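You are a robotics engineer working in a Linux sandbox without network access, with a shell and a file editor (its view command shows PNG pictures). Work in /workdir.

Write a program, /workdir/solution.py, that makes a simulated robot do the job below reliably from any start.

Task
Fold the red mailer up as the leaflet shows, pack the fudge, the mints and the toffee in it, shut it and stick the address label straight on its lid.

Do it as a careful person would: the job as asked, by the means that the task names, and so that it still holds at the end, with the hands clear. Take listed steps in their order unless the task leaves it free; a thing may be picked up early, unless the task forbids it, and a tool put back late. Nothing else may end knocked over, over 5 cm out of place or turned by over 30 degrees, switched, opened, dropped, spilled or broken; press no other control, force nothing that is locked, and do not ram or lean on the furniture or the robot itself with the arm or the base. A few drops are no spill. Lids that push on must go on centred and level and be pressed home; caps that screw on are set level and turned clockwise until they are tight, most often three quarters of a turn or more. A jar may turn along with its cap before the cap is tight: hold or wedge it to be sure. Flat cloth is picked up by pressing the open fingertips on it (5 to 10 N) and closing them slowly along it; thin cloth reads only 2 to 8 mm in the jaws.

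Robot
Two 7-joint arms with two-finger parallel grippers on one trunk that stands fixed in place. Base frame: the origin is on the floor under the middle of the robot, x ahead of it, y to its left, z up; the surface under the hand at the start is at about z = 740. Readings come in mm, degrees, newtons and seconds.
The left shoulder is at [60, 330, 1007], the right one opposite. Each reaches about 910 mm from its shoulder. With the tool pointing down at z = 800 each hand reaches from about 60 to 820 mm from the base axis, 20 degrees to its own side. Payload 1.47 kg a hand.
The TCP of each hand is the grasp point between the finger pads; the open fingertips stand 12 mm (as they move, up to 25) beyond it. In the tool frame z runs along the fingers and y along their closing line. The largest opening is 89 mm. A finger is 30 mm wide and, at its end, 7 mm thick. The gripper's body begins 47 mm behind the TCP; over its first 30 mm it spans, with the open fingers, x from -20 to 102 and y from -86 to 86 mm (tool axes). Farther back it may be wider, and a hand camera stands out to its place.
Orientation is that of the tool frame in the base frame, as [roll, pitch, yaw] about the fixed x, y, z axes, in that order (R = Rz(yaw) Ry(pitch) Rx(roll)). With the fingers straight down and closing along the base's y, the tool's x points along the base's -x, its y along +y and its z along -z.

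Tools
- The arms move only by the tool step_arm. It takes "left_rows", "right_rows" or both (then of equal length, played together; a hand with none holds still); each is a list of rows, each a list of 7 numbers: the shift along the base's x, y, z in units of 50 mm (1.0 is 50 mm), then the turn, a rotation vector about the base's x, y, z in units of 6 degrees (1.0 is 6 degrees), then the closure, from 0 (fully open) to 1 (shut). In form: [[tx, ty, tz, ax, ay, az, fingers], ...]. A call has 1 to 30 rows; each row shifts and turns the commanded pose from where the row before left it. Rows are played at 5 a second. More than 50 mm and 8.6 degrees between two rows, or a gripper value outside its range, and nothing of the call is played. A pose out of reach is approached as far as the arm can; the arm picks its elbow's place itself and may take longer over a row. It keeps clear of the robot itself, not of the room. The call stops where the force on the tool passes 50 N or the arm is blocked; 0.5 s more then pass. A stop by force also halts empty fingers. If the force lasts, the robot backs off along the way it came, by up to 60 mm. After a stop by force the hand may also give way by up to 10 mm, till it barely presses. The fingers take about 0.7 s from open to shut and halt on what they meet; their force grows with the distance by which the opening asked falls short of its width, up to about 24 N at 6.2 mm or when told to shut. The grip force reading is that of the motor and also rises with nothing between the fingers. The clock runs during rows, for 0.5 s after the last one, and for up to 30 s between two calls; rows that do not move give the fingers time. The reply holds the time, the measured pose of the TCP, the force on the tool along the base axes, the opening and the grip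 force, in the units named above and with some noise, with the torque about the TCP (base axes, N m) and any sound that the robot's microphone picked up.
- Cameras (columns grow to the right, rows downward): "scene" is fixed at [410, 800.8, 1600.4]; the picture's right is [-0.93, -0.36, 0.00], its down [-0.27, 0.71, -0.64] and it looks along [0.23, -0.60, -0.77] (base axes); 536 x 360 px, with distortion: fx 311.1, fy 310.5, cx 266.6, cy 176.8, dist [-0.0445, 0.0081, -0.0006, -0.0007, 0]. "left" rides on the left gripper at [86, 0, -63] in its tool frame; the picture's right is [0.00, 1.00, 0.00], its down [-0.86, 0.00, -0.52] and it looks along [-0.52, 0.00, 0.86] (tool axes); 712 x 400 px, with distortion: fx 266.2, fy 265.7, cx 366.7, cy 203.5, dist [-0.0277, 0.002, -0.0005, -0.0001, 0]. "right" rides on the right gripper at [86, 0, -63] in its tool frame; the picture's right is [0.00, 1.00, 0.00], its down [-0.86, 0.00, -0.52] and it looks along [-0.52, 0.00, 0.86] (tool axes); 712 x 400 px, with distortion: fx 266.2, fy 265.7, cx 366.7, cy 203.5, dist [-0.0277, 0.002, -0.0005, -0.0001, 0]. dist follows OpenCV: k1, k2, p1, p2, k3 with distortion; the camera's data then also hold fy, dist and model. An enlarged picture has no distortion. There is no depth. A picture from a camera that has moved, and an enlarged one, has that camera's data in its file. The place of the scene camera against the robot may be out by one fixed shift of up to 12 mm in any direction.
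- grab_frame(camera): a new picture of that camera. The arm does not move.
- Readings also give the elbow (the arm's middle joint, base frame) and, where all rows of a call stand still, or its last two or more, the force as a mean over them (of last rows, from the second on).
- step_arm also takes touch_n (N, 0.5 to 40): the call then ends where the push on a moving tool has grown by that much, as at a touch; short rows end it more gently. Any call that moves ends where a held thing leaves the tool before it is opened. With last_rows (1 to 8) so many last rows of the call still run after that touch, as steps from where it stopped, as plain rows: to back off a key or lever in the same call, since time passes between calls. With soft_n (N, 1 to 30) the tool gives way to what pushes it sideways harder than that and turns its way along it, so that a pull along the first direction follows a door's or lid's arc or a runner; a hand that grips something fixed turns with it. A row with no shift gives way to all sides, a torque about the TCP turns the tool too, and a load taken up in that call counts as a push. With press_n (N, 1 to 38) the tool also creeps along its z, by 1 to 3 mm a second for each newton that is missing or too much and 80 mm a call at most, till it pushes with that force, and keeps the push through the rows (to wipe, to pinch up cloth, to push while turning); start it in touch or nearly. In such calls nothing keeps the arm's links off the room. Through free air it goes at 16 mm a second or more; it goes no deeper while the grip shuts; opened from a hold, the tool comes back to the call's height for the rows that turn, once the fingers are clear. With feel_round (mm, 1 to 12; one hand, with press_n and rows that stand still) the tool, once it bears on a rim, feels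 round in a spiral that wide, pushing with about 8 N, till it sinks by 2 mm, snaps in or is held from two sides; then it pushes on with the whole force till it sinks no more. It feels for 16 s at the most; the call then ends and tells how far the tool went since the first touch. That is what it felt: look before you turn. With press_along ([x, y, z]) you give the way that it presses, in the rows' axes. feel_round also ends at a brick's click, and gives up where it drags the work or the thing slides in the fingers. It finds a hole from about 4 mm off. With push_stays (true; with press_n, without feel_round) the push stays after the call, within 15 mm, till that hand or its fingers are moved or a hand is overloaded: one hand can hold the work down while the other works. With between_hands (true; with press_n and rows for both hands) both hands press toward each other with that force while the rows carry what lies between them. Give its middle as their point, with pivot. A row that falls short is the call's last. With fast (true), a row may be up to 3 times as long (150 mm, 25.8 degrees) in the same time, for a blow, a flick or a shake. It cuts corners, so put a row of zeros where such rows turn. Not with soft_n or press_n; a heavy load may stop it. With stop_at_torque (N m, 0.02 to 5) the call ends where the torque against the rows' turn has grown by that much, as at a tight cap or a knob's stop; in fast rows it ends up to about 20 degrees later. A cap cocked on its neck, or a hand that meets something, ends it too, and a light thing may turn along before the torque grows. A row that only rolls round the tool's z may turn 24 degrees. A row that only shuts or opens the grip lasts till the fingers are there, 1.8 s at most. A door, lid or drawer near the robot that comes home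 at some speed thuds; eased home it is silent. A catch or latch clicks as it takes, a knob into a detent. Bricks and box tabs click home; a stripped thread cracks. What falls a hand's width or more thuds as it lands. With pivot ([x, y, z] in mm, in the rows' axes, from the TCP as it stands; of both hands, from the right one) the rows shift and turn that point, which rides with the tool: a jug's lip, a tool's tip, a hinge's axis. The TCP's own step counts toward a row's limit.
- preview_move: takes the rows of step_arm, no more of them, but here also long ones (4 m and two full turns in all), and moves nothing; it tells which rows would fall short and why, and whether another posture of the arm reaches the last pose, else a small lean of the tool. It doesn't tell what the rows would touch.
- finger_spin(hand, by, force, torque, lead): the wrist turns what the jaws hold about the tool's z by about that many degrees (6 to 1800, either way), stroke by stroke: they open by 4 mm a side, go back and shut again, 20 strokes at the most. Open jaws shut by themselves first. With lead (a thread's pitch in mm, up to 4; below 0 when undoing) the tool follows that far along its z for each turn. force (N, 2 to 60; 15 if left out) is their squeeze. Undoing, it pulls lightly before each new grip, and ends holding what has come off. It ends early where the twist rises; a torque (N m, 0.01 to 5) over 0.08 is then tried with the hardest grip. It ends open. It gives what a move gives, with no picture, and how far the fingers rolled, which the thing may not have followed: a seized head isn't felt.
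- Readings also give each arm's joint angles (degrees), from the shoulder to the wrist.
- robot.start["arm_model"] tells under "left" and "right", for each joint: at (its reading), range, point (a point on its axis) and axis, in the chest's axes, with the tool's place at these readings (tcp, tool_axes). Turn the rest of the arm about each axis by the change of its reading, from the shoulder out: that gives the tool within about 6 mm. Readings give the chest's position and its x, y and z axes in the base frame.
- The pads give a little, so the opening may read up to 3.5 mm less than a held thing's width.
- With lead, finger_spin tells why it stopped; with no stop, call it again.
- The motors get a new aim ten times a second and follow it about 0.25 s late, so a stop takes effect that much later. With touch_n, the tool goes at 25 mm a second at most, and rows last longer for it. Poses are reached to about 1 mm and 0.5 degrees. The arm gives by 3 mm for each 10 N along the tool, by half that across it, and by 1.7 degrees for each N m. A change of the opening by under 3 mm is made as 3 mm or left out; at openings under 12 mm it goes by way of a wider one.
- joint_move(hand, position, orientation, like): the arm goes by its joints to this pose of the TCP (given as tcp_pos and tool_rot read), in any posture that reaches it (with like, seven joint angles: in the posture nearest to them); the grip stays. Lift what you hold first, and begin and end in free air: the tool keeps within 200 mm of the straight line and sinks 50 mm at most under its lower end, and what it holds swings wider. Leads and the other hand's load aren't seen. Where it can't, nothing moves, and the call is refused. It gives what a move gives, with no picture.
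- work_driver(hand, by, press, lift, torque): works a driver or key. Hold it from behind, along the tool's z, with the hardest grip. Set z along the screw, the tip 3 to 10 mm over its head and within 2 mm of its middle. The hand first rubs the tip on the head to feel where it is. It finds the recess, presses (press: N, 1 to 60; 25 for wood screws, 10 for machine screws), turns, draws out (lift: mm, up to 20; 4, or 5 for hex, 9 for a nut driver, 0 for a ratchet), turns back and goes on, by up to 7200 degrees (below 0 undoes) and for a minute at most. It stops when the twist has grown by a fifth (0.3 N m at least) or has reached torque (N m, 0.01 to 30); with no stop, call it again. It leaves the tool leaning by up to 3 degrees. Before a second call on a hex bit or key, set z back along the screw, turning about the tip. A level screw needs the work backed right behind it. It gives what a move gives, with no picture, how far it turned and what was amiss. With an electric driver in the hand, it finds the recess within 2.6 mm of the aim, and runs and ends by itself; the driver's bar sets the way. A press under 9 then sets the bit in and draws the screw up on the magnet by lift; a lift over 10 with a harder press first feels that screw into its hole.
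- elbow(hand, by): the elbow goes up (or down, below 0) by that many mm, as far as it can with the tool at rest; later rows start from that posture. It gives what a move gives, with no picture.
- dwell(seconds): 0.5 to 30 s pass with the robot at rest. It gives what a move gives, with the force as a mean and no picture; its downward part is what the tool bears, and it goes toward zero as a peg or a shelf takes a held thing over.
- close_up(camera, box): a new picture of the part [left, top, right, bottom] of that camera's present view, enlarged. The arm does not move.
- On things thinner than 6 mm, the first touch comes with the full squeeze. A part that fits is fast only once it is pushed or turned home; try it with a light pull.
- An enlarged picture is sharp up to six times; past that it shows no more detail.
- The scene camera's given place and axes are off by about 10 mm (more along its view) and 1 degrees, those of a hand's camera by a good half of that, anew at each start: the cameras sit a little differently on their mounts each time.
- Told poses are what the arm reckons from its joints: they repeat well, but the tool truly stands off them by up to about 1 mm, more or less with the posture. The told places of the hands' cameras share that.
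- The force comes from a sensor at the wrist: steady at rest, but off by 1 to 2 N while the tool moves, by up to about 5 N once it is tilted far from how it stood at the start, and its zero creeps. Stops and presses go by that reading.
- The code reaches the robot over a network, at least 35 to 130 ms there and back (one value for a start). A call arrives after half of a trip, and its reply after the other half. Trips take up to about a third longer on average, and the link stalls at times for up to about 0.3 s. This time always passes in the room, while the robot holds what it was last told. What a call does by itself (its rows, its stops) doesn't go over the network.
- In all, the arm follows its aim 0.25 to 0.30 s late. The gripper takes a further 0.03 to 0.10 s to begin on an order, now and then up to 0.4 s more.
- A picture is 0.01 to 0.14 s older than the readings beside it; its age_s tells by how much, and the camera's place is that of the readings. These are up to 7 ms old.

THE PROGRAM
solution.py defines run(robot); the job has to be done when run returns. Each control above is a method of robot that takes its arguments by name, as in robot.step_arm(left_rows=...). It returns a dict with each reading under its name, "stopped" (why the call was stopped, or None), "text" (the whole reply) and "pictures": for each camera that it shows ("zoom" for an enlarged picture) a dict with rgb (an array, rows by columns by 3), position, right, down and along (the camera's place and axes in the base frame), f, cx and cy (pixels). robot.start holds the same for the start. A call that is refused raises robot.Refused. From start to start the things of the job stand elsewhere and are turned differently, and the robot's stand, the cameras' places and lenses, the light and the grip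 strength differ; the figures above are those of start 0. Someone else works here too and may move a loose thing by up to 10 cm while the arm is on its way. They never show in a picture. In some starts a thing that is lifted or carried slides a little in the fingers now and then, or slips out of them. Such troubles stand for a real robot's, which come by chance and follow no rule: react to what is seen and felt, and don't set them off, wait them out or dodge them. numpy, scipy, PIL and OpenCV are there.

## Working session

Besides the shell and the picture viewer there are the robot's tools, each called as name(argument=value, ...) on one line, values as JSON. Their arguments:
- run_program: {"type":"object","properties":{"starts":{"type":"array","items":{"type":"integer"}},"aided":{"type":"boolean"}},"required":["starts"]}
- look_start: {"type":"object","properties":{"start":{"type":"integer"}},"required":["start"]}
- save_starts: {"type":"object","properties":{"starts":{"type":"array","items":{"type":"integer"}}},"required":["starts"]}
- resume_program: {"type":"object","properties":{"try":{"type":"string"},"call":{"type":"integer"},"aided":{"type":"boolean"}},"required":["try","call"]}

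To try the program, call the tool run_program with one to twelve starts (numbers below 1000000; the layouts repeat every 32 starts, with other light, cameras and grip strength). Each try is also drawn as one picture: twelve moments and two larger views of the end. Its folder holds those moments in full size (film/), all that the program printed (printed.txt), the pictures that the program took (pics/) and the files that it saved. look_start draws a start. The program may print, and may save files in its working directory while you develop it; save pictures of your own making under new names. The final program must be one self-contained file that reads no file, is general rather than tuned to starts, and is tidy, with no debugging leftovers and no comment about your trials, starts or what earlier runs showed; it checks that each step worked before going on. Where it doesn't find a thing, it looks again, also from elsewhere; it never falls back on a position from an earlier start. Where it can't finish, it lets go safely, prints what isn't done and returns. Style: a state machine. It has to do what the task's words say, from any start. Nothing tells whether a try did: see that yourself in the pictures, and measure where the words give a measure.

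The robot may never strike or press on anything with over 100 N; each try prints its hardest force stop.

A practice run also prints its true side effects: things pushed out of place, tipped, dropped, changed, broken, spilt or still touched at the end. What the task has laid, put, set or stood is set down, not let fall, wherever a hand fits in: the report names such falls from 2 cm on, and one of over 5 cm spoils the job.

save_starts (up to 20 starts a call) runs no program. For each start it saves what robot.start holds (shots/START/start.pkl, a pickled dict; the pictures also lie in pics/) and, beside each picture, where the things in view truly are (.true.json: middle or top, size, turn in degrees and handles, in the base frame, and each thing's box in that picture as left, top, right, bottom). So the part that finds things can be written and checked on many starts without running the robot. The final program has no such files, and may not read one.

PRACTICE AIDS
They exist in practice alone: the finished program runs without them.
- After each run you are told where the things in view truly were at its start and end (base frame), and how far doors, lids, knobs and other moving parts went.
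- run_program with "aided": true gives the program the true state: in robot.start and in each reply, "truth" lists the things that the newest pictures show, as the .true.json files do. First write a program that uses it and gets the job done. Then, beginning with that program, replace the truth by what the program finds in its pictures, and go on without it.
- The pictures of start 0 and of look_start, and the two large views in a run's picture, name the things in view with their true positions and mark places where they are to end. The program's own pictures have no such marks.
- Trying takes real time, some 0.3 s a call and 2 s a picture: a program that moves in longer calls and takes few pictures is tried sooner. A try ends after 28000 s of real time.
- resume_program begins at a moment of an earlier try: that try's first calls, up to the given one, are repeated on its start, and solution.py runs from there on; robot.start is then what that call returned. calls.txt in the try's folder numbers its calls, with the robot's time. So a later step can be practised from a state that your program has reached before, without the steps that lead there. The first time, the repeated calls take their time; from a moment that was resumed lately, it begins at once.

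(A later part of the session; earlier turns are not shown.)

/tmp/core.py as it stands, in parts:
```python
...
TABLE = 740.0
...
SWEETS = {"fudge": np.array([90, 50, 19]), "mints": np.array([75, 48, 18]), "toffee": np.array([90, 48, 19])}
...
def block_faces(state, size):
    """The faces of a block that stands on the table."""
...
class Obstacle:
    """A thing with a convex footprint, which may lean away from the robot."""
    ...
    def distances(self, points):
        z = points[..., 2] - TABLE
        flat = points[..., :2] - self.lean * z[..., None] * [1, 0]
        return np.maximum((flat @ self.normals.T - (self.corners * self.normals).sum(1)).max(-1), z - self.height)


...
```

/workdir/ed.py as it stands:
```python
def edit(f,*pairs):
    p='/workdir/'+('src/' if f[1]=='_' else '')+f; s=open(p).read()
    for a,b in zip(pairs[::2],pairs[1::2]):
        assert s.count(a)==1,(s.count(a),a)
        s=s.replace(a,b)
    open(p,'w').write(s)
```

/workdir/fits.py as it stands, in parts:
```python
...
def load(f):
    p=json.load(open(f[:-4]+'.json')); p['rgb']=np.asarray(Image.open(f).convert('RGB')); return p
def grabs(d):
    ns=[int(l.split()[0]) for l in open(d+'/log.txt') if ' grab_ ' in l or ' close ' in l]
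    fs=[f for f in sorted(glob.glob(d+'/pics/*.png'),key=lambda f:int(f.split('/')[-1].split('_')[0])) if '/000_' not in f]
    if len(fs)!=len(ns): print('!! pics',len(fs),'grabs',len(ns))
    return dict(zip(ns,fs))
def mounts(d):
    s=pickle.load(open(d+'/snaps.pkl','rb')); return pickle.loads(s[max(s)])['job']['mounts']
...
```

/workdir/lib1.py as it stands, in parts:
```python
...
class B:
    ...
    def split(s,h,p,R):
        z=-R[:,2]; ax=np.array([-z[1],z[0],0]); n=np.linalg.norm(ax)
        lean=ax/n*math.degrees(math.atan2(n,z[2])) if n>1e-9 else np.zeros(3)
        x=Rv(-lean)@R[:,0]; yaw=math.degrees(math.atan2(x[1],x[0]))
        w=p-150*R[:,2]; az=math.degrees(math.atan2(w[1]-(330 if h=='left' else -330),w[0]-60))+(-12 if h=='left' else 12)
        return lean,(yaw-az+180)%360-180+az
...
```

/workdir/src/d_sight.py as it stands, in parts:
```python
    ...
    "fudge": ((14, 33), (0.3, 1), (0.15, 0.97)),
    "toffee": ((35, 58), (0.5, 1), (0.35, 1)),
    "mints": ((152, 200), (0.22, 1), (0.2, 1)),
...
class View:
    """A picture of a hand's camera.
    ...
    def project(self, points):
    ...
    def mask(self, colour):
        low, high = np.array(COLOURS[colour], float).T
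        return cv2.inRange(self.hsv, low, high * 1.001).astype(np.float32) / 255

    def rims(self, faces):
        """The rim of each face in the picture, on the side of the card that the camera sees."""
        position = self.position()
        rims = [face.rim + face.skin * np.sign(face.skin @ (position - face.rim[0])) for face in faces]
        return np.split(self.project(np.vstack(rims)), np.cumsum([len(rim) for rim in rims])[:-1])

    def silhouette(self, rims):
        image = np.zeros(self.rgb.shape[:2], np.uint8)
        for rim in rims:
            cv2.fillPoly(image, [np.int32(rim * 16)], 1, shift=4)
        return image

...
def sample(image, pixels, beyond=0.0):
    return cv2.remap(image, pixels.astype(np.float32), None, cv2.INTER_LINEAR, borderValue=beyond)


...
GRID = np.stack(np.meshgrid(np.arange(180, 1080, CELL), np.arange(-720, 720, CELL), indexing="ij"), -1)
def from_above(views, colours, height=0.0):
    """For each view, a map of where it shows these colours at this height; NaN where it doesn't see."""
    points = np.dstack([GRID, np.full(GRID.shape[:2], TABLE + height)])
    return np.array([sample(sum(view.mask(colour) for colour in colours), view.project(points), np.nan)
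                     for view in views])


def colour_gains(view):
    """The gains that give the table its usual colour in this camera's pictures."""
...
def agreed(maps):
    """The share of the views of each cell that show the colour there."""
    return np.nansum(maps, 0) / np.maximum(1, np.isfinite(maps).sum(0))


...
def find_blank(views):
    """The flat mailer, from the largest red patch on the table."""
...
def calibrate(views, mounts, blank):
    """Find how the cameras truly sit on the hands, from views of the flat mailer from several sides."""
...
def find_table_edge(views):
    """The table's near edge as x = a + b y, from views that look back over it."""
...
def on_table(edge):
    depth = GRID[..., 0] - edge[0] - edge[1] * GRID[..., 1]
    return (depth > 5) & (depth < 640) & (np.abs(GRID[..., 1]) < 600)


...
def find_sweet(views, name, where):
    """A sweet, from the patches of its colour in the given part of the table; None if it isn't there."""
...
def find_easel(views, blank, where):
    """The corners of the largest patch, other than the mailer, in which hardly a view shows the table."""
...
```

```bash
cd /workdir && sed -n 331,700p src/g_job.py; cat wbtest.py; cat build.py
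```

```text
        """
        goal, short = self.places[0], 0
        for _ in range(14):
            self.watch()
            if self.in_place():
                return self.lift_lid if self.box["back"] < 35 else self.decide
            shift, angle = self.frame.offset(goal)
            short = short + 1 if shift < 15 and angle < 8 else 0
            aim = part_way(self.frame, goal, ramp(short, [1, 3], [1, 2]))
            route = drag_route(self.box, aim, self.edge, self.fixed(), self.loose())
            frames = [frame for frame in frames_along(route, 30, 6) if self.frame.offset(frame)[1] <= 62]
            turned = wrap(frames[-1].yaw - self.frame.yaw)
            across = 0 if angle <= 45 else wrap(-90 - turned / 2 - self.frame.yaw)
            grips = [Frame(*frame.world([0, -12, 0])[:2], frame.yaw + across) for frame in frames]
            ways = {hand: [grip.place(DRAGGER, SIDE[hand]) for grip in grips] for hand in HANDS}
            self.hands.bring(ways, 100)
            self.drag(ways, 7)
            self.box.update(x=frames[-1].x, y=frames[-1].y, yaw=frames[-1].yaw)
        raise Trouble("the blank doesn't come to its place")

    # ---- front and back wall

    def raise_back(self):
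        return self.clear_table if self.box["back"] < 35 else self.crease_back

    def lift_lid(self):
        """One hand tips the blank over the table's edge, so that the other gets under the lid and raises it."""
        hands, edge = self.hands, self.edge_v()
        level = seesaw(edge, 0)
        aside = shifted(level, 60, 0, 130)._replace(axes=tool(90))
        hand = self.worker(UNDER_LID + LID_ARC[:5], [shifted(level, z=60), seesaw(edge, 27)])
        holder = OTHER[hand]
        self.unsure = [either("back", 0, 70)]
        self.start(holder, [aside, shifted(level, z=60), shifted(level, z=8)], [seesaw(edge, 27)])
        self.start(hand, UNDER_LID[:1], UNDER_LID + BACK_WALL_DOWN)
        self.follow(holder, [level], step=3, wait=1)
        self.follow(holder, [seesaw(edge, tilt) for tilt in (9, 18, 27)], twist=3, wait=2)
        self.follow(hand, UNDER_LID[1:], step=15)
        self.follow(holder, [seesaw(edge, tilt) for tilt in (18, 9, 0, -3)], twist=3, wait=1)
        hands.press(holder, 16, stay=True)
        self.follow(hand, LID_ARC[:5], step=12, wait=1)
        self.follow(hand, LID_ARC[3::-1] + [BESIDE_LID], step=20)
        hands.move({holder: [hands.by(holder, z=60), self.of(holder, aside)]})
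        return self.check

    def crease_back(self):
        """The back wall is folded far over, so that it springs back to upright."""
        behind = swung(LID_ARC[0], np.array([0, 59, 0]), turn(x=self.box["back"] - 48))._replace(axes=LIFTER)
        way = [shifted(behind, 105), behind] + [pose for pose in BACK_WALL_DOWN[1:] if pose.tip[1] < behind.tip[1]]
        hand = self.worker(way + BACK_WALL_FREE, ON_SIDE_PANEL)
        self.unsure = [wall_settings("back")]
        self.start(OTHER[hand], ON_SIDE_PANEL)
        self.hands.press(OTHER[hand], 22, stay=True)
        self.start(hand, way[:1], way + BACK_WALL_FREE)
        self.follow(hand, way[1:-1], step=15)
        self.follow(hand, way[-1:], step=8)
        self.overfold(hand, 1, 135, 158)
        self.follow(hand, BACK_WALL_FREE, step=15)
        return self.check

    def raise_front(self):
        overhangs = -95 < self.edge_v() < -54 and self.frame.offset(self.places[0])[1] < 10
        return self.crease_front if overhangs or self.box["front"] > 30 else self.place_blank

    def crease_front(self):
        """A finger scoops the front wall up from below the table's edge and folds it far over."""
        hand = self.worker(TO_FRONT + SCOOP + FRONT_WALL_UP, ON_FLOOR)
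        self.unsure = [wall_settings("front")]
        self.start(OTHER[hand], ON_FLOOR, high=200)
        self.hands.press(OTHER[hand], 25, stay=True)
        self.start(hand, TO_FRONT, SCOOP + FRONT_WALL_UP + FRONT_WALL_FREE)
        self.follow(hand, SCOOP, step=4)
        self.follow(hand, FRONT_WALL_UP, step=6)
        self.overfold(hand, -1, 150, 164)
        self.follow(hand, FRONT_WALL_FREE, step=12)
        self.follow(OTHER[hand], ON_FLOOR[1::-1])
        return self.check

    # ---- ears and side walls

    def hold_in_place(self, hand):
        """Grip the front wall, and slide the mailer to where both arms have room if it isn't there."""
        self.grip(hand, ASTRIDE_FRONT, GRIP_FRONT, 130)
        shift, angle = self.frame.offset(self.places[1])
        if shift > 20 or angle > 6:
            frames = frames_along([self.frame, self.places[1]])
            self.hands.move({hand: [frame.place(GRIP_FRONT, SIDE[hand]) for frame in frames]}, step=15, wait=1)
            self.box.update(x=frames[-1].x, y=frames[-1].y, yaw=frames[-1].yaw)
            self.watch([OTHER[hand]])

    def let_go_front(self, hand):
        self.hands.jaws(hand, 30, wait=2)
        self.follow(hand, [shifted(GRIP_FRONT, 30, 0, 90, 30)])

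    def fold_ears(self):
        hand = RIGHT if min(self.box["right back ear"], self.box["right front ear"]) <= 40 else LEFT
        self.hold_in_place(OTHER[hand])
        self.unsure = [[{ear: 90.0}] + either(ear, -50, 10) for ear in (f"{hand} back ear", f"{hand} front ear")]
        for end in (1, -1):
            self.fold(hand, *ear_fold(end))
        self.square_back(hand)
        self.let_go_front(OTHER[hand])
        return self.check

    def square_back(self, hand):
        """Push the back wall upright, so that its ears lie on the floor."""
        self.unsure.append(either("back", 70, 90))
        self.start(hand, BEHIND_LID[:1], BEHIND_LID)
        self.follow(hand, BEHIND_LID[1:], step=20, wait=3)
        self.follow(hand, BEHIND_LID[1::-1], step=30)

    def fold_side(self):
        """A side panel is rolled over the ears and latched, while the other hand holds the front wall."""
        hand = LEFT if self.box["left outer"] <= 80 else RIGHT
        self.hold_in_place(OTHER[hand])
        self.unsure = [[side_wall(hand, *angles)
                        for angles in (LATCHED, (55, 37, 68), (40, 37, 68), (45, 0, 0), (0, 0, 0))]]
        if self.box["back"] < 86:
            self.square_back(hand)
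        if self.box[f"{hand} inner"] < 35:
            self.roll_side(hand)
        else:
            way = side_again(self.box[f"{hand} outer"])
            self.start(hand, way[:1], way + SIDE_IN + OFF_SIDE)
            self.follow(hand, way[1:], step=10, wait=1)
        if self.follow(hand, SIDE_IN[:-1], step=3, touch_n=25):
            raise Trouble("a finger has landed on the side wall")
        self.latch(hand)
        self.follow(hand, OFF_SIDE[:1], wait=2)
        self.follow(hand, OFF_SIDE[1:])
        self.let_go_front(OTHER[hand])
        self.watch(glance=[hand])
        if self.box[f"{hand} outer"] > 80:
            self.box.update(side_wall(hand, *LATCHED))
        return self.decide

    def roll_side(self, hand):
        """The holding hand tips the mailer a little, so that a finger gets under the flat side panel."""
        holder = OTHER[hand]
        level, side = self.hands.aim[holder], SIDE[holder]
        tipped = swung(level, self.frame.world([103 * side, 0, 0]), turn(*self.frame.axes[:, 1] * 8 * side))
        self.start(hand, TO_SIDE[:1], TO_SIDE + UNDER_SIDE + SIDE_UP + SIDE_OVER + SIDE_IN + OFF_SIDE)
        self.hands.move({hand: self.of(hand, TO_SIDE[1]), holder: tipped})
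        self.hands.move({hand: self.of(hand, UNDER_SIDE), holder: [tipped, tipped, level]}, step=15)
        self.follow(hand, SIDE_UP, step=20, wait=1)
        self.follow(hand, SIDE_OVER, step=10, wait=1)

    def latch(self, hand):
        """The jaws squeeze the tabs over their slots, then hold the wall loosely while the palm presses it home."""
        hands = self.hands
        hands.heard = ""
        for gap, force in ((9.8, 16), (9.8, 19), (8.6, 24), (10.5, 19), (8.6, 29), (9.2, 19), (9.8, 29), (8.6, 29)):
            self.follow(hand, SIDE_IN[-2:], step=8, wait=3)
            if hands.gap(hand) < 6:
                return
            hands.jaws(hand, PALM_ON_SIDE.gap)
            self.follow(hand, [PALM_ON_SIDE], step=6, wait=1)
            hands.jaws(hand, gap, wait=3)
            hands.press(hand, force, rows=8)
            hands.move({hand: hands.by(hand, gap=15)}, wait=3, press_n=force, press_along=[0, 0, -1])
            if "click" in hands.heard:
                hands.press(hand, 22)
                return

    # ---- packing

    def carry_way(self, hand, grasp, u):
        """From a grasp round the upright lid to above a place in the mailer."""
        way = [shifted(grasp, z=95, gap=0)]
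        beside, behind, _ = self.frame.local(grasp.tip) * [SIDE[hand], 1, 1]
        if behind > 59:
            way.append(way[0]._replace(tip=self.frame.world([max(beside, 270) * SIDE[hand], behind, 100])))
        if beside > 110 or behind > 59:
            way.append(self.of(hand, BESIDE_BOX))
        return way + [self.of(hand, at(u, 3, 100, PACKER))]

    def best_grasp(self, name, state):
        """The hand for a sweet, its way down to it and into the mailer, and how much room that leaves."""
        hand = LEFT if state["y"] > self.box["y"] else RIGHT
        if self.inside(state):
            return hand, self.of(hand, [OVER_BOX]), math.inf
        obstacles = self.fixed() + self.loose(name) + self.panels()
        ways = [(way + self.carry_way(hand, way[-1], 0), room(swept(way), obstacles))
                for way in grasps(state, SWEETS[name])]
        return hand, *max(((way, min(clearance, self.hands.ease(hand, way))) for way, clearance in ways),
                          key=lambda rated: min(15, rated[1]) - rated[0][0].axes[0, 0])

    def pick(self, hand, name):
        """Grip a sweet by its narrow sides."""
        hands, size = self.hands, SWEETS[name]
        way = max(grasps(self.sweets[name], size), key=lambda way: way[0].axes[:, 0] @ hands.aim[hand].axes[:, 0])
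        self.visits[name, "picked"] += 1
        hands.move({hand: way[:2]})
        if hands.move({hand: way[2]}, step=5, touch_n=7):
            raise Trouble(f"the fingers don't get round the {name}")
        hands.jaws(hand, size[1])
        hands.jaws(hand, 0, wait=2)
        if abs(hands.gap(hand) - size[1]) > 6:
            hands.jaws(hand, way[2].gap)
            raise Trouble(f"the fingers haven't got the {name}")

    def carry(self, hand, name, u):
        """Set the gripped sweet down in the mailer; if it meets a wall, try a little to either side."""
        hands = self.hands
        lost = hands.move({hand: self.carry_way(hand, hands.aim[hand], u)}, step=30, carrying=True)
        self.sweets[name].update(x=hands.aim[hand].tip[0], y=hands.aim[hand].tip[1])
        for v in (3, 11, -5, 19, -13):
            if lost or hands.gap(hand) < 10:
                hands.jaws(hand, 0)
                raise Trouble(f"the {name} slipped out")
            self.follow(hand, [at(u, v, 72, PACKER)])
            self.follow(hand, [at(u, v, 3 if u else ABOVE_SWEETS, PACKER)], step=5, touch_n=4)
            if hands.aim[hand].tip[2] < TABLE + 30:
                break
        else:
            self.follow(hand, [at(u, v, 100, PACKER), BESIDE_BOX], step=30)
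            self.sweets[name].update(x=hands.aim[hand].tip[0], y=hands.aim[hand].tip[1])
            raise Trouble(f"the {name} doesn't go in")
        hands.jaws(hand, SWEETS[name][1] + 6, wait=2)
        hands.move({hand: [hands.by(hand, z=70), self.of(hand, shifted(OVER_BOX, u))]}, step=25, wait=1)

    def slot(self, hand):
        """Where the next sweet goes, as this hand's u."""
        taken = [self.within(self.sweets[name])[0] * SIDE[hand] for name in self.packed]
        return 37 if not taken else -math.copysign(37, taken[0]) if len(taken) == 1 else 0

    def settle(self, hand, name, slot):
        """A sweet that has fallen into the mailer is slid to its place."""
        u, v = self.within(self.sweets[name]) * [SIDE[hand], 1]
        if abs(u - slot) > 9 and not (slot and 1 < u / slot < 1.65):
            above = at(np.clip(u, -60, 60), np.clip(v, -15, 15), 90, PACKER)
            self.follow(hand, [above, shifted(above, z=-50)], wait=1)
            self.follow(hand, [shifted(above, z=-70)], step=5, touch_n=3)
            self.drag({hand: self.of(hand, [shifted(above, slot - u, 3 - v)])}, 4)
            self.sweets[name].update(zip("xy", self.frame.world([slot * SIDE[hand], 3, 0])))

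    def spread(self, hand):
        """The fingertips go between two sweets and push them apart, as far as leaves room for the lid's wings."""
        self.follow(hand, SPREAD[:2], wait=2)
        if not self.follow(hand, SPREAD[2:3], step=5, touch_n=6):
            self.follow(hand, SPREAD[3:-1], step=3, wait=2)
            self.follow(hand, SPREAD[-1:], wait=1)
        self.lift(hand, 85)

    def hemmed_in(self, name):
        """Whether a sweet is better slid to a freer place before it is gripped."""
        return self.visits[name, "freed"] < 3 and (self.visits[name, "picked"] > 2
                                                   or self.best_grasp(name, self.sweets[name])[2] < 4)

    def pack(self):
        """Two sweets go in side by side and are pushed apart; the narrowest goes between them."""
        name = min((name for name in SWEETS if name not in self.packed), key=lambda name: name == "mints")
        hand = None
        if not self.hemmed_in(name):
            self.sweets[name], hand = self.hover(self.sweet_finder(name), self.sweets[name],
                                                 lambda state: self.best_grasp(name, state)[:2])
        if not hand or self.hemmed_in(name):
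            self.visits[name, "freed"] += 1
            self.visits[name, "picked"] = 0
            self.slide_aside(name, work_points(self.frame, BOX_WORK))
            return self.pack
        slot = self.slot(hand)
        if not self.inside(self.sweets[name]):
            self.pick(hand, name)
            self.carry(hand, name, slot)
            seen = find_sweet([self.view(hand)], name, near(self.box, 110) & self.open_table())
            if not seen or not self.inside(seen):
                raise Trouble(f"the {name} isn't in the mailer")
            self.sweets[name] = seen
        self.settle(hand, name, slot)
        self.packed.append(name)
        if len(self.packed) == 2:
            self.spread(hand)
        return self.check

    # ---- the lid

    def fold_wing(self):
        hand = RIGHT if self.box["right wing"] <= 70 else LEFT
        holder = OTHER[hand]
        self.unsure = [either(f"{hand} wing", -20, 110)]
        self.grip(holder, ASTRIDE_FLAP, shifted(ASTRIDE_FLAP[-1], gap=0), 270)
        self.fold(hand, *wing_fold())
        self.hands.jaws(holder, 50, wait=2)
        self.follow(holder, [ASTRIDE_FLAP[0], shifted(ASTRIDE_FLAP[0], 150, -40)])
        return self.check

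    def shut_lid(self):
        """One hand backs the mailer; the other creases the flap, tucks it in and presses the lid home."""
        hand = self.worker(FLAP_DOWN + FLAP_HELD + tuck(0), BACKSTOP)
        holder, lid, flap = OTHER[hand], self.box["lid"], self.box["flap"]
        self.unsure = [[dict(zip(("lid", "flap"), angles)) for angles in ((91, 88), (60, 50), (25, 55), (0, 10))]]
        self.start(holder, BACKSTOP)
        if flap < 40:
            self.crease_flap(hand)
        else:
            astride = astride_corner(lid, flap, gap=38)
            self.start(hand, [shifted(astride, z=35), astride], tuck(lid), high=270)
        self.follow(hand, tuck(lid), step=6, wait=1)
        self.follow(hand, [ON_LID], step=5, touch_n=14)
        self.lift(hand)
        self.follow(holder, [shifted(BACKSTOP[-1], v=15), BACKSTOP[0]], exact=False)
        return self.check

    def crease_flap(self, hand):
        """The flap is kinked in the jaws and pressed down level; there the jaws open astride its crease."""
        self.grip(hand, ASTRIDE_FLAP, kink(0, 0), 270)
        self.follow(hand, KINK, step=6, twist=5, wait=1)
        self.hands.jaws(hand, 40)
        self.follow(hand, [shifted(KINK[-1], 20, -18, 60, 40)])
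        self.start(hand, FLAP_DOWN[:1], FLAP_DOWN + FLAP_HELD + tuck(0), high=270)
        self.follow(hand, FLAP_DOWN[1:], step=6, wait=1)
        self.follow(hand, FLAP_HELD, step=3, wait=1)

    # ---- the label

    def stick_label(self):
        """One hand peels the label off its stand and lays it on the lid; the other presses it down."""
        hands = self.hands
        hand = LEFT if self.label["y"] > self.box["y"] else RIGHT
        helper, side = OTHER[hand], SIDE[hand]
        self.label, _ = self.hover(find_label, self.label,
                                   lambda label: (hand, [frame_of(label).place(OVER_LABEL, side)]))
        stand = frame_of(self.label)
        pick, lay = max(((stand.place(label_pick(axes), side), label_lay(axes, side)) for axes in LABEL_TAKERS),
                        key=lambda ways: min(8, self.rating(hand, ways[0], self.panels()),
                                             hands.ease(hand, self.of(hand, ways[1]))))
        whole = pick + self.of(hand, lay)
        hands.bring({hand: whole if hands.ease(hand, whole) > 6 else pick}, 160)
        if hands.move({hand: pick[1:3]}, step=5, wait=1, touch_n=6):
            raise Trouble("a finger has met the label's stand")
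        hands.move({hand: pick[3]}, step=2, wait=3)
        hands.move({hand: hands.by(hand, z=45)}, step=4)
        self.lift(hand, 40)
        if fit_label([self.view(hand)], self.label):
            raise Trouble("the label has stayed on its stand")
        self.watch([helper])
        self.start(hand, lay[:1], lay, high=165)
        self.follow(hand, lay[1:], step=4, wait=1)
        u = LABEL_SPOT * SIDE[helper]
        self.start(helper, [at(u + 80, 40, 130, SMOOTHER), at(u, 25, 80, SMOOTHER)])
        self.follow(helper, [at(u, 25, 55, SMOOTHER)], step=4, touch_n=4)
        self.follow(hand, [shifted(lay[-1], z=2, gap=14)], wait=3)
        self.follow(hand, [shifted(lay[-1], 0, -25, 14, 14), shifted(lay[-1], 0, -40, 32, 14)], step=8)
        self.follow(hand, [shifted(lay[-1], 150, -40, 110, 14)._replace(axes=tool(90))])
        for v in (30, 0, -30):
            self.follow(helper, [at(u, v, 72, SMOOTHER)])
            self.follow(helper, [at(u, v, 50, SMOOTHER)], step=4, touch_n=7)
            self.lift(helper, 12)
        return self.check_label

    def check_label(self):
        """A label that sticks askew can't be put right."""
        views = self.watch()
        x, y, _ = self.frame.world([LABEL_SPOT, 0, 0])
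        seen = fit_label(views, {"x": x, "y": y, "z": LID_TOP, "yaw": self.box["yaw"]})
        self.labelled = bool(seen) and abs(wrap(seen["yaw"] - self.box["yaw"], 180)) < 6
        return None if seen and not self.labelled else self.decide


def run(robot):
    Job(robot).run()
import sys,os
exec(open('fits.py').read())
L=pickle.load(open('layouts.pkl','rb'))
CAST=eval(os.environ.get('CAST','None'))
def ld(f):
    p=load(f)
    if CAST: p['rgb']=np.uint8(np.where(p['rgb']>252,255,np.clip(p['rgb']*np.array(CAST),0,255)))
    return p
for d in sys.argv[1:]:
    G=grabs(d); ns=sorted(G); hand=lambda n:'left' if 'left' in G[n] else 'right'; box,edge,easel,sw,lab=L[int(d.split('start')[1])%32]
    M={h:np.zeros(6) for h in HANDS}; K={hand(n):colour_gains(View(ld(G[n]),M['left'])) for n in ns[:2]}
    V=lambda n,g=True:View(ld(G[n]),M[hand(n)],K[hand(n)] if g else (1,1,1))
    vs=[V(n) for n in ns[:6]]; b,met=calibrate(vs,M,find_blank(vs)); e=find_table_edge(vs[4:]); ea=find_easel(vs,b,on_table(e))
    where=on_table(e)
    if ea is not None: where&=Obstacle(ea,275).distances(np.dstack([GRID,np.zeros(GRID.shape[:2])]))>10
    dist=lambda a,c:round(math.hypot(a['x']-c['x'],a['y']-c['y'])) if a else None
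    o=f"{d[5:].replace('_start',':')} {np.r_[K['left'][::2],K['right'][::2]].round(2).tolist()} met{met*100:.0f} b{dist(b,box)} e{e[0]-edge[0]:.0f} ea{np.abs(np.r_[ea.min(0)-easel.min(0),ea.max(0)-easel.max(0)]).max() if ea is not None else None} {[dist(find_sweet(vs,k,where),sw[k]) for k in SWEETS]} l{dist(find_label(vs,where),lab)}"
    log={int(l.split()[0]):l for l in open(d+'/log.txt')}
    for n in ns:
        if ' pack:' in log[n] and 'look' not in log[n]:
            v,w=V(n),V(n,False); c=v.position(); c=c+v.told[:,2]*(c[2]-755)/-v.told[2,2]; wh=where&near({'x':c[0],'y':c[1]},170)
            for k in SWEETS:
                a,z=find_sweet([v],k,wh),find_sweet([w],k,wh)
                if bool(a)!=bool(z) or a and dist(a,z)>4: o+=f" {n}{k[0]}:{a and (round(a['x']),round(a['y']))}/{z and (round(z['x']),round(z['y']))}".replace(', ',',')
    print(o[:330],flush=True)
"""build.py [final] | [stop=GOAL] [resume=RUN:CALL]"""
import sys,dev,glob,pickle,base64,zlib
a=dict(x.split('=') if '=' in x else (x,1) for x in sys.argv[1:])
s=dev.core()
if 'final' not in a:
    R=''
    if 'resume' in a:
        r,c=a['resume'].split(':'); d=glob.glob(f'/workdir/runs/{r}*')[0]
        R=base64.b64encode(zlib.compress(pickle.load(open(d+'/snaps.pkl','rb'))[int(c)])).decode(); print(d,'resume call',int(c)-sum('REFUSED' in l and int(l.split()[0])<=int(c) for l in open(d+'/log.txt')))
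    s+=open('/workdir/tail_dev.py').read()+f"STOP={a.get('stop','')!r}\nRESUME={R!r}\nMOST={a.get('most',4)}\n"
    if 'extra' in a: s+=open(a['extra']).read()
open('/workdir/solution.py','w').write(s); compile(s,'s','exec')
```

```bash
cd /workdir && cat fits.py | head -30; ls runs | tail -15; cat > t.py <<'EOF'
import sys,os
exec(open('fits.py').read())
L=pickle.load(open('layouts.pkl','rb'))
d='runs/063_start18'
G=grabs(d); ns=sorted(G); hand=lambda n:'left' if 'left' in G[n] else 'right'; box,edge,easel,sw,lab=L[18]
print(ns[:12]); print(easel.min(0),easel.max(0), sw)
ims=[]
for g in (False,True):
    M={h:np.zeros(6) for h in HANDS}; K={hand(n):colour_gains(View(load(G[n]),M['left'])) for n in ns[:2]}
    print(K)
    V=lambda n:View(load(G[n]),M[hand(n)],K[hand(n)] if g else (1,1,1))
    vs=[V(n) for n in ns[:6]]; b,met=calibrate(vs,M,find_blank(vs)); e=find_table_edge(vs[4:]); ea=find_easel(vs,b,on_table(e))
    print(g, ea.min(0),ea.max(0))
    where=on_table(e)
    where&=Obstacle(ea,275).distances(np.dstack([GRID,np.zeros(GRID.shape[:2])]))>10
    print([find_sweet(vs,k,where) for k in SWEETS])
    free=agreed(from_above(vs,["table","sunlit","mints","toffee"])).clip(0,1)
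    ims.append(np.dstack([free,free,free])*255)
    ims.append(np.dstack([agreed([sample(v.rgb[...,k].copy(),v.project(np.dstack([GRID,np.full(GRID.shape[:2],TABLE)])),np.nan) for v in vs]) for k in range(3)]))
from PIL import Image
im=np.vstack([np.hstack([i[::-1,::-1] for i in ims[:2]]),np.hstack([i[::-1,::-1] for i in ims[2:]])])
Image.fromarray(np.uint8(im.clip(0,255))).resize((1440,900)).save('pics/m.png')
EOF
python3 t.py
```

```text
"""fits.py RUNglob [first] : refit saved mailer fits against truth"""
import sys,glob,pickle,json,dev,time
from PIL import Image
exec(dev.core())
exec(''.join(l for l in open('tail_dev.py').read().split('class Proxy')[0]))
def load(f):
    p=json.load(open(f[:-4]+'.json')); p['rgb']=np.asarray(Image.open(f).convert('RGB')); return p
def grabs(d):
    ns=[int(l.split()[0]) for l in open(d+'/log.txt') if ' grab_ ' in l or ' close ' in l]
    fs=[f for f in sorted(glob.glob(d+'/pics/*.png'),key=lambda f:int(f.split('/')[-1].split('_')[0])) if '/000_' not in f]
    if len(fs)!=len(ns): print('!! pics',len(fs),'grabs',len(ns))
    return dict(zip(ns,fs))
def mounts(d):
    s=pickle.load(open(d+'/snaps.pkl','rb')); return pickle.loads(s[max(s)])['job']['mounts']
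def cases(pat):
    for d in sorted(glob.glob('runs/'+pat)):
        G,M=grabs(d),mounts(d)
        for n,k,state,choices,out,T in pickle.load(open(d+'/fits.pkl','rb')):
            ns=sorted(x for x in G if x<=n)[-k:]
            if ns[-1]!=n: continue
            yield d,n,[View(load(G[x]),M['left' if 'left' in G[x] else 'right']) for x in ns],state,choices,out,T
def tr(T): return {c:T['red mailer '+TN[c]]['now'] for c in CREASES if 'red mailer '+TN[c] in T}
def show(b,T,lim=7):
    t=T.get('red mailer'); o=f"err({b['x']-t['centre'][0]:.0f},{b['y']-t['centre'][1]:.0f},{wrap(b['yaw']-t['yaw']):.0f})" if t else ''
    return o+''.join(f" {_short(c)}={b[c]:.0f}/{v:.0f}" for c,v in tr(T).items() if abs(b[c]-v)>lim)
def overlay(views,b,sc=1):
    ims=[]
    for v in views:
        im=cv2.resize(np.uint8(v.rgb),None,fx=sc,fy=sc,interpolation=cv2.INTER_CUBIC)
        for r in v.rims(mailer_faces(b)): cv2.polylines(im,[np.int32(((r+.5)*sc-.5)*16)],True,(255,255,0),1,cv2.LINE_AA,4)
064_start40
064_start43
064_start48
064_start51
064_start52
065_start48
066_start53
066_start54
066_start55
066_start56
066_start57
066_start59
066_start61
066_start63
066_start80
[2, 3, 5, 6, 8, 9, 15, 16, 20, 21, 25, 33]
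[824. 416.] [1020.  600.] {'fudge': {'x': 670.0, 'y': 250.0, 'yaw': -27.0}, 'mints': {'x': 476.0, 'y': 449.0, 'yaw': 121.0}, 'toffee': {'x': 629.0, 'y': -434.0, 'yaw': -47.0}}
{'left': array([1., 1., 1.]), 'right': array([1.1, 1. , 1. ])}
False [844. 128.] [1020.  600.]
[None, {'x': np.float64(476.42328519855596), 'y': np.float64(447.3231046931408), 'yaw': np.float64(122.0)}, None]
{'left': array([1., 1., 1.]), 'right': array([1.1, 1. , 1. ])}
True [820. 124.] [1024.  600.]
[{'x': np.float64(668.9621513944223), 'y': np.float64(248.9093625498008), 'yaw': np.float64(157.0)}, {'x': np.float64(477.01486988847586), 'y': np.float64(447.8085501858736), 'yaw': 120}, None]
```

View /workdir/pics/m.png

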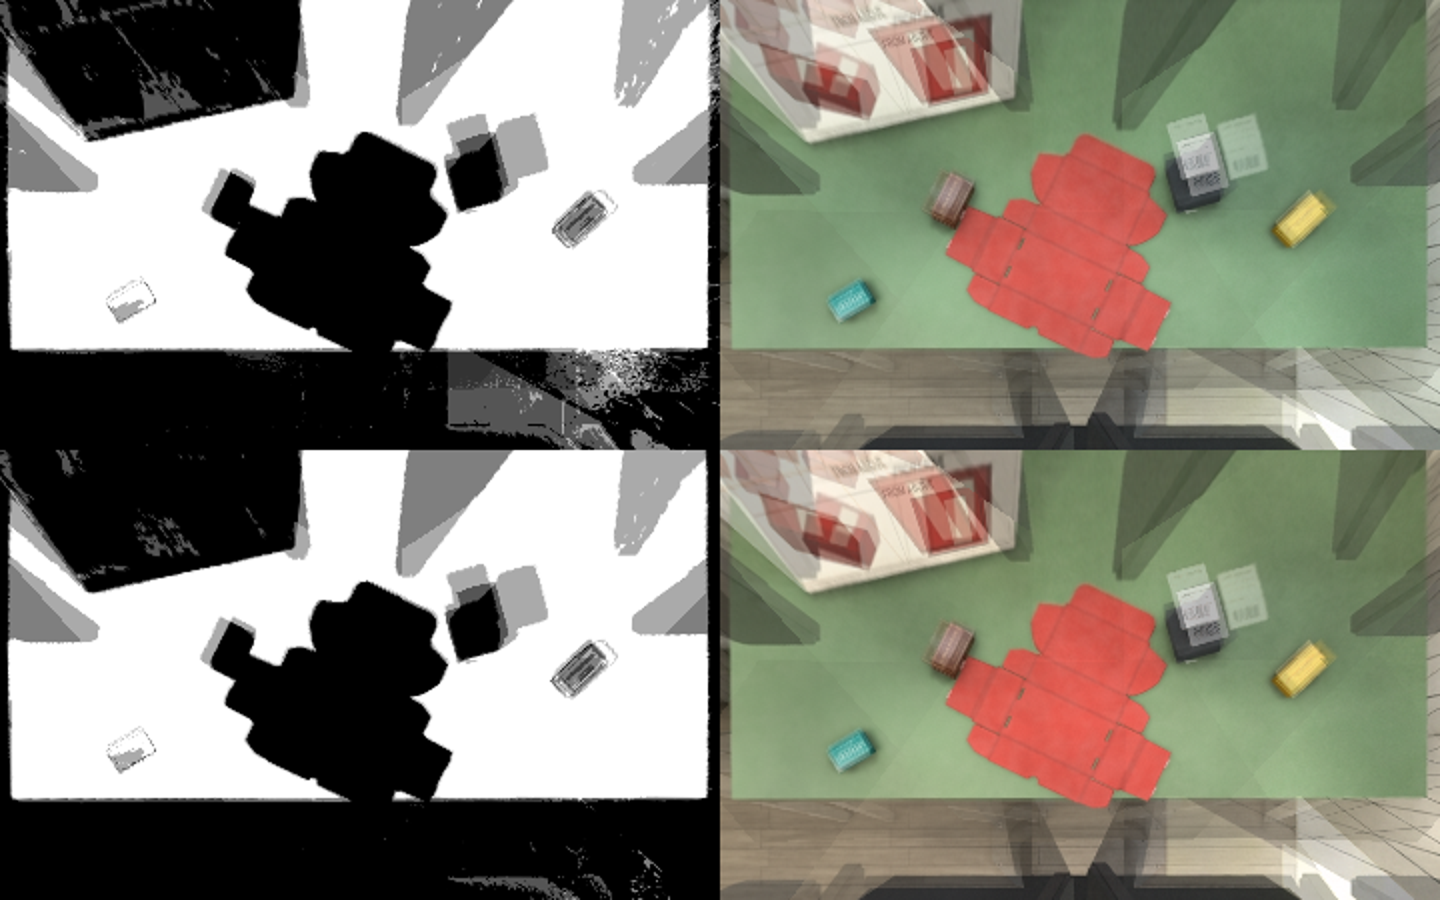

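```bash
cd /workdir && cat > t.py <<'EOF'
import sys,os
exec(open('fits.py').read())
L=pickle.load(open('layouts.pkl','rb'))
for d in sorted(glob.glob('runs/06[346]_start*')):
    G=grabs(d); ns=sorted(G); hand=lambda n:'left' if 'left' in G[n] else 'right'; box,edge,easel,sw,lab=L[int(d.split('start')[1])%32]
    M=mounts(d); K={hand(n):colour_gains(View(load(G[n]),M['left'])) for n in ns[:2]}
    vs=[View(load(G[n]),M[hand(n)],K[hand(n)]) for n in ns[:6]]
    o=d[5:].replace('_start',':')
    for k in SWEETS:
        px=[];sh=[]
        for v in vs:
            m=v.silhouette(v.rims(block_faces(sw[k],SWEETS[k]*[.85,.8,1])))>0
            if m.sum()>200: px.append(v.hsv[m]); sh.append(v.mask(k)[m].mean())
        px=np.vstack(px); q=np.percentile(px,[20,50,80],axis=0)
        o+=f" |{k[0]} h{q[0,0]:.0f}-{q[2,0]:.0f} s{q[0,1]*100:.0f}-{q[2,1]*100:.0f} v{q[1,2]*100:.0f} m{np.mean(sh)*100:.0f}"
    print(o,flush=True)
EOF
python3 t.py
```

```text
063:10 |f h21-27 s40-57 v53 m93 |m h156-173 s15-43 v82 m58 |t h43-45 s62-84 v88 m82
063:12 |f h13-21 s37-50 v43 m71 |m h173-177 s36-58 v52 m94 |t h40-42 s66-74 v72 m100
063:13 |f h16-22 s31-59 v50 m69 |m h176-179 s33-62 v62 m95 |t h42-44 s79-88 v75 m90
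063:14 |f h-8-22 s8-63 v38 m62 |m h175-178 s36-62 v47 m98 |t h41-42 s70-79 v77 m99
063:17 |f h17-23 s14-62 v54 m70 |m h172-177 s34-63 v59 m97 |t h42-44 s77-88 v80 m99
063:18 |f h13-22 s21-58 v60 m56 |m h163-174 s23-60 v69 m84 |t h42-53 s43-58 v99 m33
063:28 |f h20-24 s38-58 v67 m79 |m h170-174 s39-59 v49 m99 |t h42-46 s56-85 v74 m79
063:4 |f h20-26 s37-57 v43 m84 |m h172-176 s31-59 v53 m97 |t h44-46 s80-88 v76 m99
063:6 |f h17-22 s42-53 v44 m94 |m h173-177 s38-64 v57 m98 |t h42-44 s75-87 v83 m93
063:9 |f h19-23 s37-57 v52 m80 |m h173-177 s35-58 v64 m99 |t h43-45 s77-84 v88 m100
064:32 |f h18-25 s41-58 v50 m82 |m h173-176 s35-55 v65 m99 |t h44-51 s50-79 v98 m83
064:35 |f h17-22 s40-47 v41 m94 |m h174-178 s30-61 v62 m86 |t h42-44 s74-81 v75 m79
064:39 |f h19-24 s38-61 v51 m89 |m h173-176 s34-64 v61 m98 |t h44-47 s72-83 v95 m99
064:40 |f h19-24 s40-55 v54 m97 |m h166-172 s28-43 v63 m93 |t h43-45 s62-80 v89 m100
064:43 |f h21-27 s43-58 v59 m79 |m h168-174 s32-47 v70 m94 |t h47-58 s43-81 v81 m73
064:48 |f h19-23 s36-63 v75 m91 |m h172-176 s40-62 v49 m98 |t h41-58 s34-66 v95 m52
064:51 |f h18-24 s40-57 v49 m92 |m h174-178 s32-63 v60 m98 |t h41-44 s60-70 v83 m97
064:52 |f h19-24 s26-60 v58 m73 |m h172-176 s33-62 v67 m98 |t h40-43 s52-67 v86 m97
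066:53 |f h18-25 s39-58 v53 m88 |m h173-176 s32-61 v61 m96 |t h43-45 s77-87 v88 m100
066:54 |f h19-24 s41-61 v69 m80 |m h176-185 s38-64 v87 m96 |t h45-60 s28-64 v99 m44
066:55 |f h17-24 s44-60 v46 m95 |m h175-179 s39-60 v64 m94 |t h43-44 s78-85 v85 m100
066:56 |f h21-28 s25-56 v38 m54 |m h168-173 s34-53 v56 m91 |t h45-55 s56-83 v91 m84
066:57 |f h18-24 s25-58 v52 m72 |m h173-177 s38-60 v65 m98 |t h43-46 s74-85 v88 m100
066:59 |f h19-26 s24-61 v55 m66 |m h172-176 s33-58 v65 m99 |t h43-46 s71-86 v96 m100
066:61 |f h19-25 s43-58 v48 m83 |m h174-177 s38-62 v64 m99 |t h43-45 s64-80 v87 m95
066:63 |f h19-23 s37-60 v56 m86 |m h175-177 s37-61 v70 m99 |t h43-45 s56-80 v94 m99
066:80 |f h18-23 s23-61 v52 m71 |m h175-177 s39-60 v66 m100 |t h42-46 s57-78 v91 m85
```

```bash
cd /workdir && python3 - <<'EOF'
from ed import edit
edit('d_sight.py','"toffee": ((35, 58), (0.5, 1), (0.35, 1)),','"toffee": ((35, 61), (0.38, 1), (0.35, 1)),')
EOF
(python3 wbtest.py runs/063_start18 runs/064_start48 runs/063_start10 runs/066_start56 runs/064_start39 > /tmp/a.txt &  python3 wbtest.py runs/066_start54 runs/064_start32 runs/064_start43 runs/063_start28 runs/066_start63 > /tmp/b.txt; wait); cat /tmp/a.txt /tmp/b.txt
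```

```text
063:18 [1.04, 0.98, 1.08, 0.97] met100 b0 e2 ea292.0 [2, 2, 2] l1
064:48 [1.07, 0.96, 0.98, 1.01] met99 b2 e2 ea20.0 [1, 1, 2] l2 478t:(327,-183)/(325,-178)
063:10 [1.01, 0.95, 1.02, 0.95] met99 b1 e0 ea12.0 [1, 3, 2] l1
066:56 [1.05, 0.93, 0.97, 1.02] met98 b0 e-2 ea140.0 [1, 1, 1] l2 277t:(575,-54)/(581,-54)
064:39 [0.99, 1.04, 1.05, 0.98] met97 b1 e0 ea4.0 [3, 1, 2] l2
066:54 [1.31, 0.88, 0.94, 1.08] met100 b1 e2 ea36.0 [1, 2, 2] l1 246f:(532,313)/(524,315) 246m:None/(452,300) 257f:(419,36)/None 267f:(417,39)/(430,37) 274t:None/(441,-445) 320m:None/(624,206) 322m:(575,156)/(607,271) 324m:None/(516,249) 326m:(579,155)/(518,340) 336m:None/(625,209) 338m:(575,157)/(600,306) 340m:(579,155)/(545,40
064:32 [1.02, 0.99, 0.97, 1.02] met100 b1 e2 ea12.0 [2, 2, 1] l1
064:43 [0.99, 0.98, 1.02, 0.98] met100 b1 e0 ea92.0 [1, 1, 2] l2
063:28 [0.94, 1.03, 1.01, 0.99] met100 b1 e-1 ea4.0 [1, 2, 2] l1 271t:(495,-48)/(521,-53)
066:63 [1.04, 1.01, 1.03, 0.99] met100 b1 e2 ea52.0 [1, 2, 2] l1
```

```bash
cd /workdir && python3 build.py most=12 && timeout 550 python3 dry.py 16 17 18 22 24 2>&1 | tail -30; cat tail_dev.py | cut -c1-220
```

```text
The mailer is packed, shut and labelled.
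16 calls 270 clock 741 reposes 30 B 434 20 {'place_blank:rreach': -2, 'pack:rroom': 2} 18s
The mailer is packed, shut and labelled.
17 calls 260 clock 727 reposes 29 B 436 90 {} 17s
The mailer is packed, shut and labelled.
18 calls 244 clock 658 reposes 21 B 462 -40 {} 13s
The mailer is packed, shut and labelled.
22 calls 268 clock 725 reposes 28 B 410 0 {'pack:rroom': 0} 19s
The mailer is packed, shut and labelled.
24 calls 249 clock 669 reposes 20 B 562 10 {} 16s


# ================================================================== development harness
import pickle, base64, time, traceback, zlib
np.set_printoptions(suppress=True, linewidth=200, precision=1)
TN = {"front": "front wall", "back": "back wall", "lid": "lid", "flap": "tuck flap"}
for _h in HANDS:
    TN.update({f"{_h} front ear": f"{_h} front ear", f"{_h} back ear": f"{_h} back ear", f"{_h} wing": f"{_h} lid wing",
               f"{_h} outer": f"{_h} outer wall", f"{_h} top": f"{_h} wall top", f"{_h} inner": f"{_h} inner wall"})
def _short(c): return c.replace("left ", "L").replace("right ", "R").replace("front ear", "fe").replace("back ear", "be")
class Proxy:
    def __init__(s, robot, n):
        s.r, s.n, s.start, s.Refused, s.T, s.now, s.clock = robot, n, dict(robot.start), robot.Refused, {}, {}, robot.start["clock"]
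        s.log = open("log.txt", "w"); s.job = None
    def __getattr__(s, name):
        def call(**k):
            import sys
            f = sys._getframe(1); where = []
            while f:
                if f.f_code.co_name not in ("play", "move", "follow", "run", "wrapped", "<listcomp>", "<module>", "<lambda>") and "self" in f.f_locals and isinstance(f.f_locals["self"], (Cell, Hands)):
                    where.append(f"{f.f_code.co_name}:{f.f_lineno}")
                f = f.f_back
            s.n += 1
            try: r = getattr(s.r, name)(**k)
            except s.Refused as e:
                print(s.n, "REFUSED", name, e, file=s.log, flush=True); raise
            s.clock = r.get("clock", s.clock)
            for t in r.get("truth", []): s.T[t["name"]] = s.now[t["name"]] = t
            line = f"{s.n} {s.clock:.0f}s {name[:5]} {' '.join(where[::-1])}"
            if name != "grab_frame":
                for h in HANDS:
                    if h + "_rows" in k or k.get("hand") == h:
                        F = s.job.frame if s.job.box else ROOM; a = Rotation.from_euler("xyz", r[h + "_tool_rot"], degrees=True).as_matrix(); g = r[h + "_finger_gap"]
                        line += f" |{h[0]} {F.local(np.array(r[h + '_tcp_pos']) + a[:, 2] * finger_reach(min(g, 88.7))).round()} F{(F.axes.T @ np.array(r.get(h + '_mean force', r[h + '_force']))).round()} g{g:.1f}" + (" 
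                notes = [l for l in r["text"].split("\n") if not l.startswith(("left_", "right_", "chest", "clock", "left joints", "right joints")) and "changed by as much" not in l and "stops so far" not in l]
                if notes: line += " NOTE " + " / ".join(x[:150] for x in notes)
            else: line += " " + k["camera"]
            print(line, file=s.log, flush=True)
            return r
        return call
_fit = fit_mailer
def fit_mailer(views, state, choices):
    out = _fit(views, state, choices); MET.append(int(100 * out[1])); FITS.append((JOB[0].robot.n, len(views), dict(state), choices, (dict(out[0]), out[1]), dict(JOB[0].robot.now))); return out
MET, FITS, JOB = [], [], []
KEEP = ("gains", "mounts", "box", "edge", "easel", "label", "sweets", "packed", "unsure", "places", "labelled", "done", "visits")
def report(job):
    P = job.robot; o = ""
    if job.box and MET:
        b = job.box; t = P.now.get("red mailer"); o += f" met{MET} ({b['x']:.0f},{b['y']:.0f},{b['yaw']:.0f})"
        if t: o += f" err({b['x'] - t['centre'][0]:.0f},{b['y'] - t['centre'][1]:.0f},{wrap(b['yaw'] - t['yaw']):.0f})"
        for c in CREASES:
            t = P.now.get("red mailer " + TN[c]); v = t and t["now"]
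            if abs(b[c] - SHOWN.get(c, (0, 0))[0]) > 5 or (t and abs(v - SHOWN.get(c, (0, 0))[1]) > 5):
                o += f" {_short(c)}={b[c]:.0f}" + (f"/{v:.0f}" if t else ""); SHOWN[c] = (b[c], v if t else b[c])
    MET.clear(); P.now.clear(); return o
SHOWN = {}
def run(robot):
    saved = pickle.loads(zlib.decompress(base64.b64decode(RESUME))) if RESUME else None
    P = Proxy(robot, saved["n"] if saved else 0)
    if saved: P.start["arm_model"], P.start["chest position"] = saved["model"]
    job = P.job = Job(P); JOB[:] = [job]; snaps = {}
    if saved:
        for k in KEEP:
            if k in saved["job"]: setattr(job, k, saved["job"][k])
        if job.places: job.places = [Frame(*p) for p in job.places]
        job.hands.aim = {h: Pose(*p) for h, p in saved["aim"].items()}
    for name in [n for n, f in vars(Job).items() if callable(f)]:
        def wrapit(name, f):
            def wrapped(*a, **k):
                if name == "decide":
                    d = {k: getattr(job, k) for k in KEEP if hasattr(job, k)}
                    if d["places"]: d["places"] = [(p.x, p.y, p.yaw) for p in d["places"]]
                    snaps[P.n] = pickle.dumps(dict(n=P.n, job=d, aim={h: tuple(p) for h, p in job.hands.aim.items()}, model=(P.start["arm_model"], P.start["chest position"])))
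                    pickle.dump(snaps, open("snaps.pkl", "wb")); pickle.dump(FITS, open("fits.pkl", "wb"))
                    o = report(job)
                    if o: print("   ", o)
                    if STOP and STOP in job.done or sum(job.visits[g[0]] > MOST for g in job.goals()): return None
                elif name in STATES:
                    o = report(job)
                    if o: print("   ", o)
                    print(f"{P.n} {P.clock:.0f}s {name}")
                return f(*a, **k)
            wrapped.__name__ = name
            return wrapped
        if name == "decide" or name in STATES: setattr(job, name, wrapit(name, getattr(job, name)))
    try:
        if saved: job.watch()
        job.run()
    except Exception: print(traceback.format_exc()[-900:])
    print("end", P.n, P.clock, report(job))
STATES = "survey clear_table place_blank lift_lid crease_back crease_front fold_ears fold_side pack fold_wing shut_lid stick_label recover check_label".split()
```

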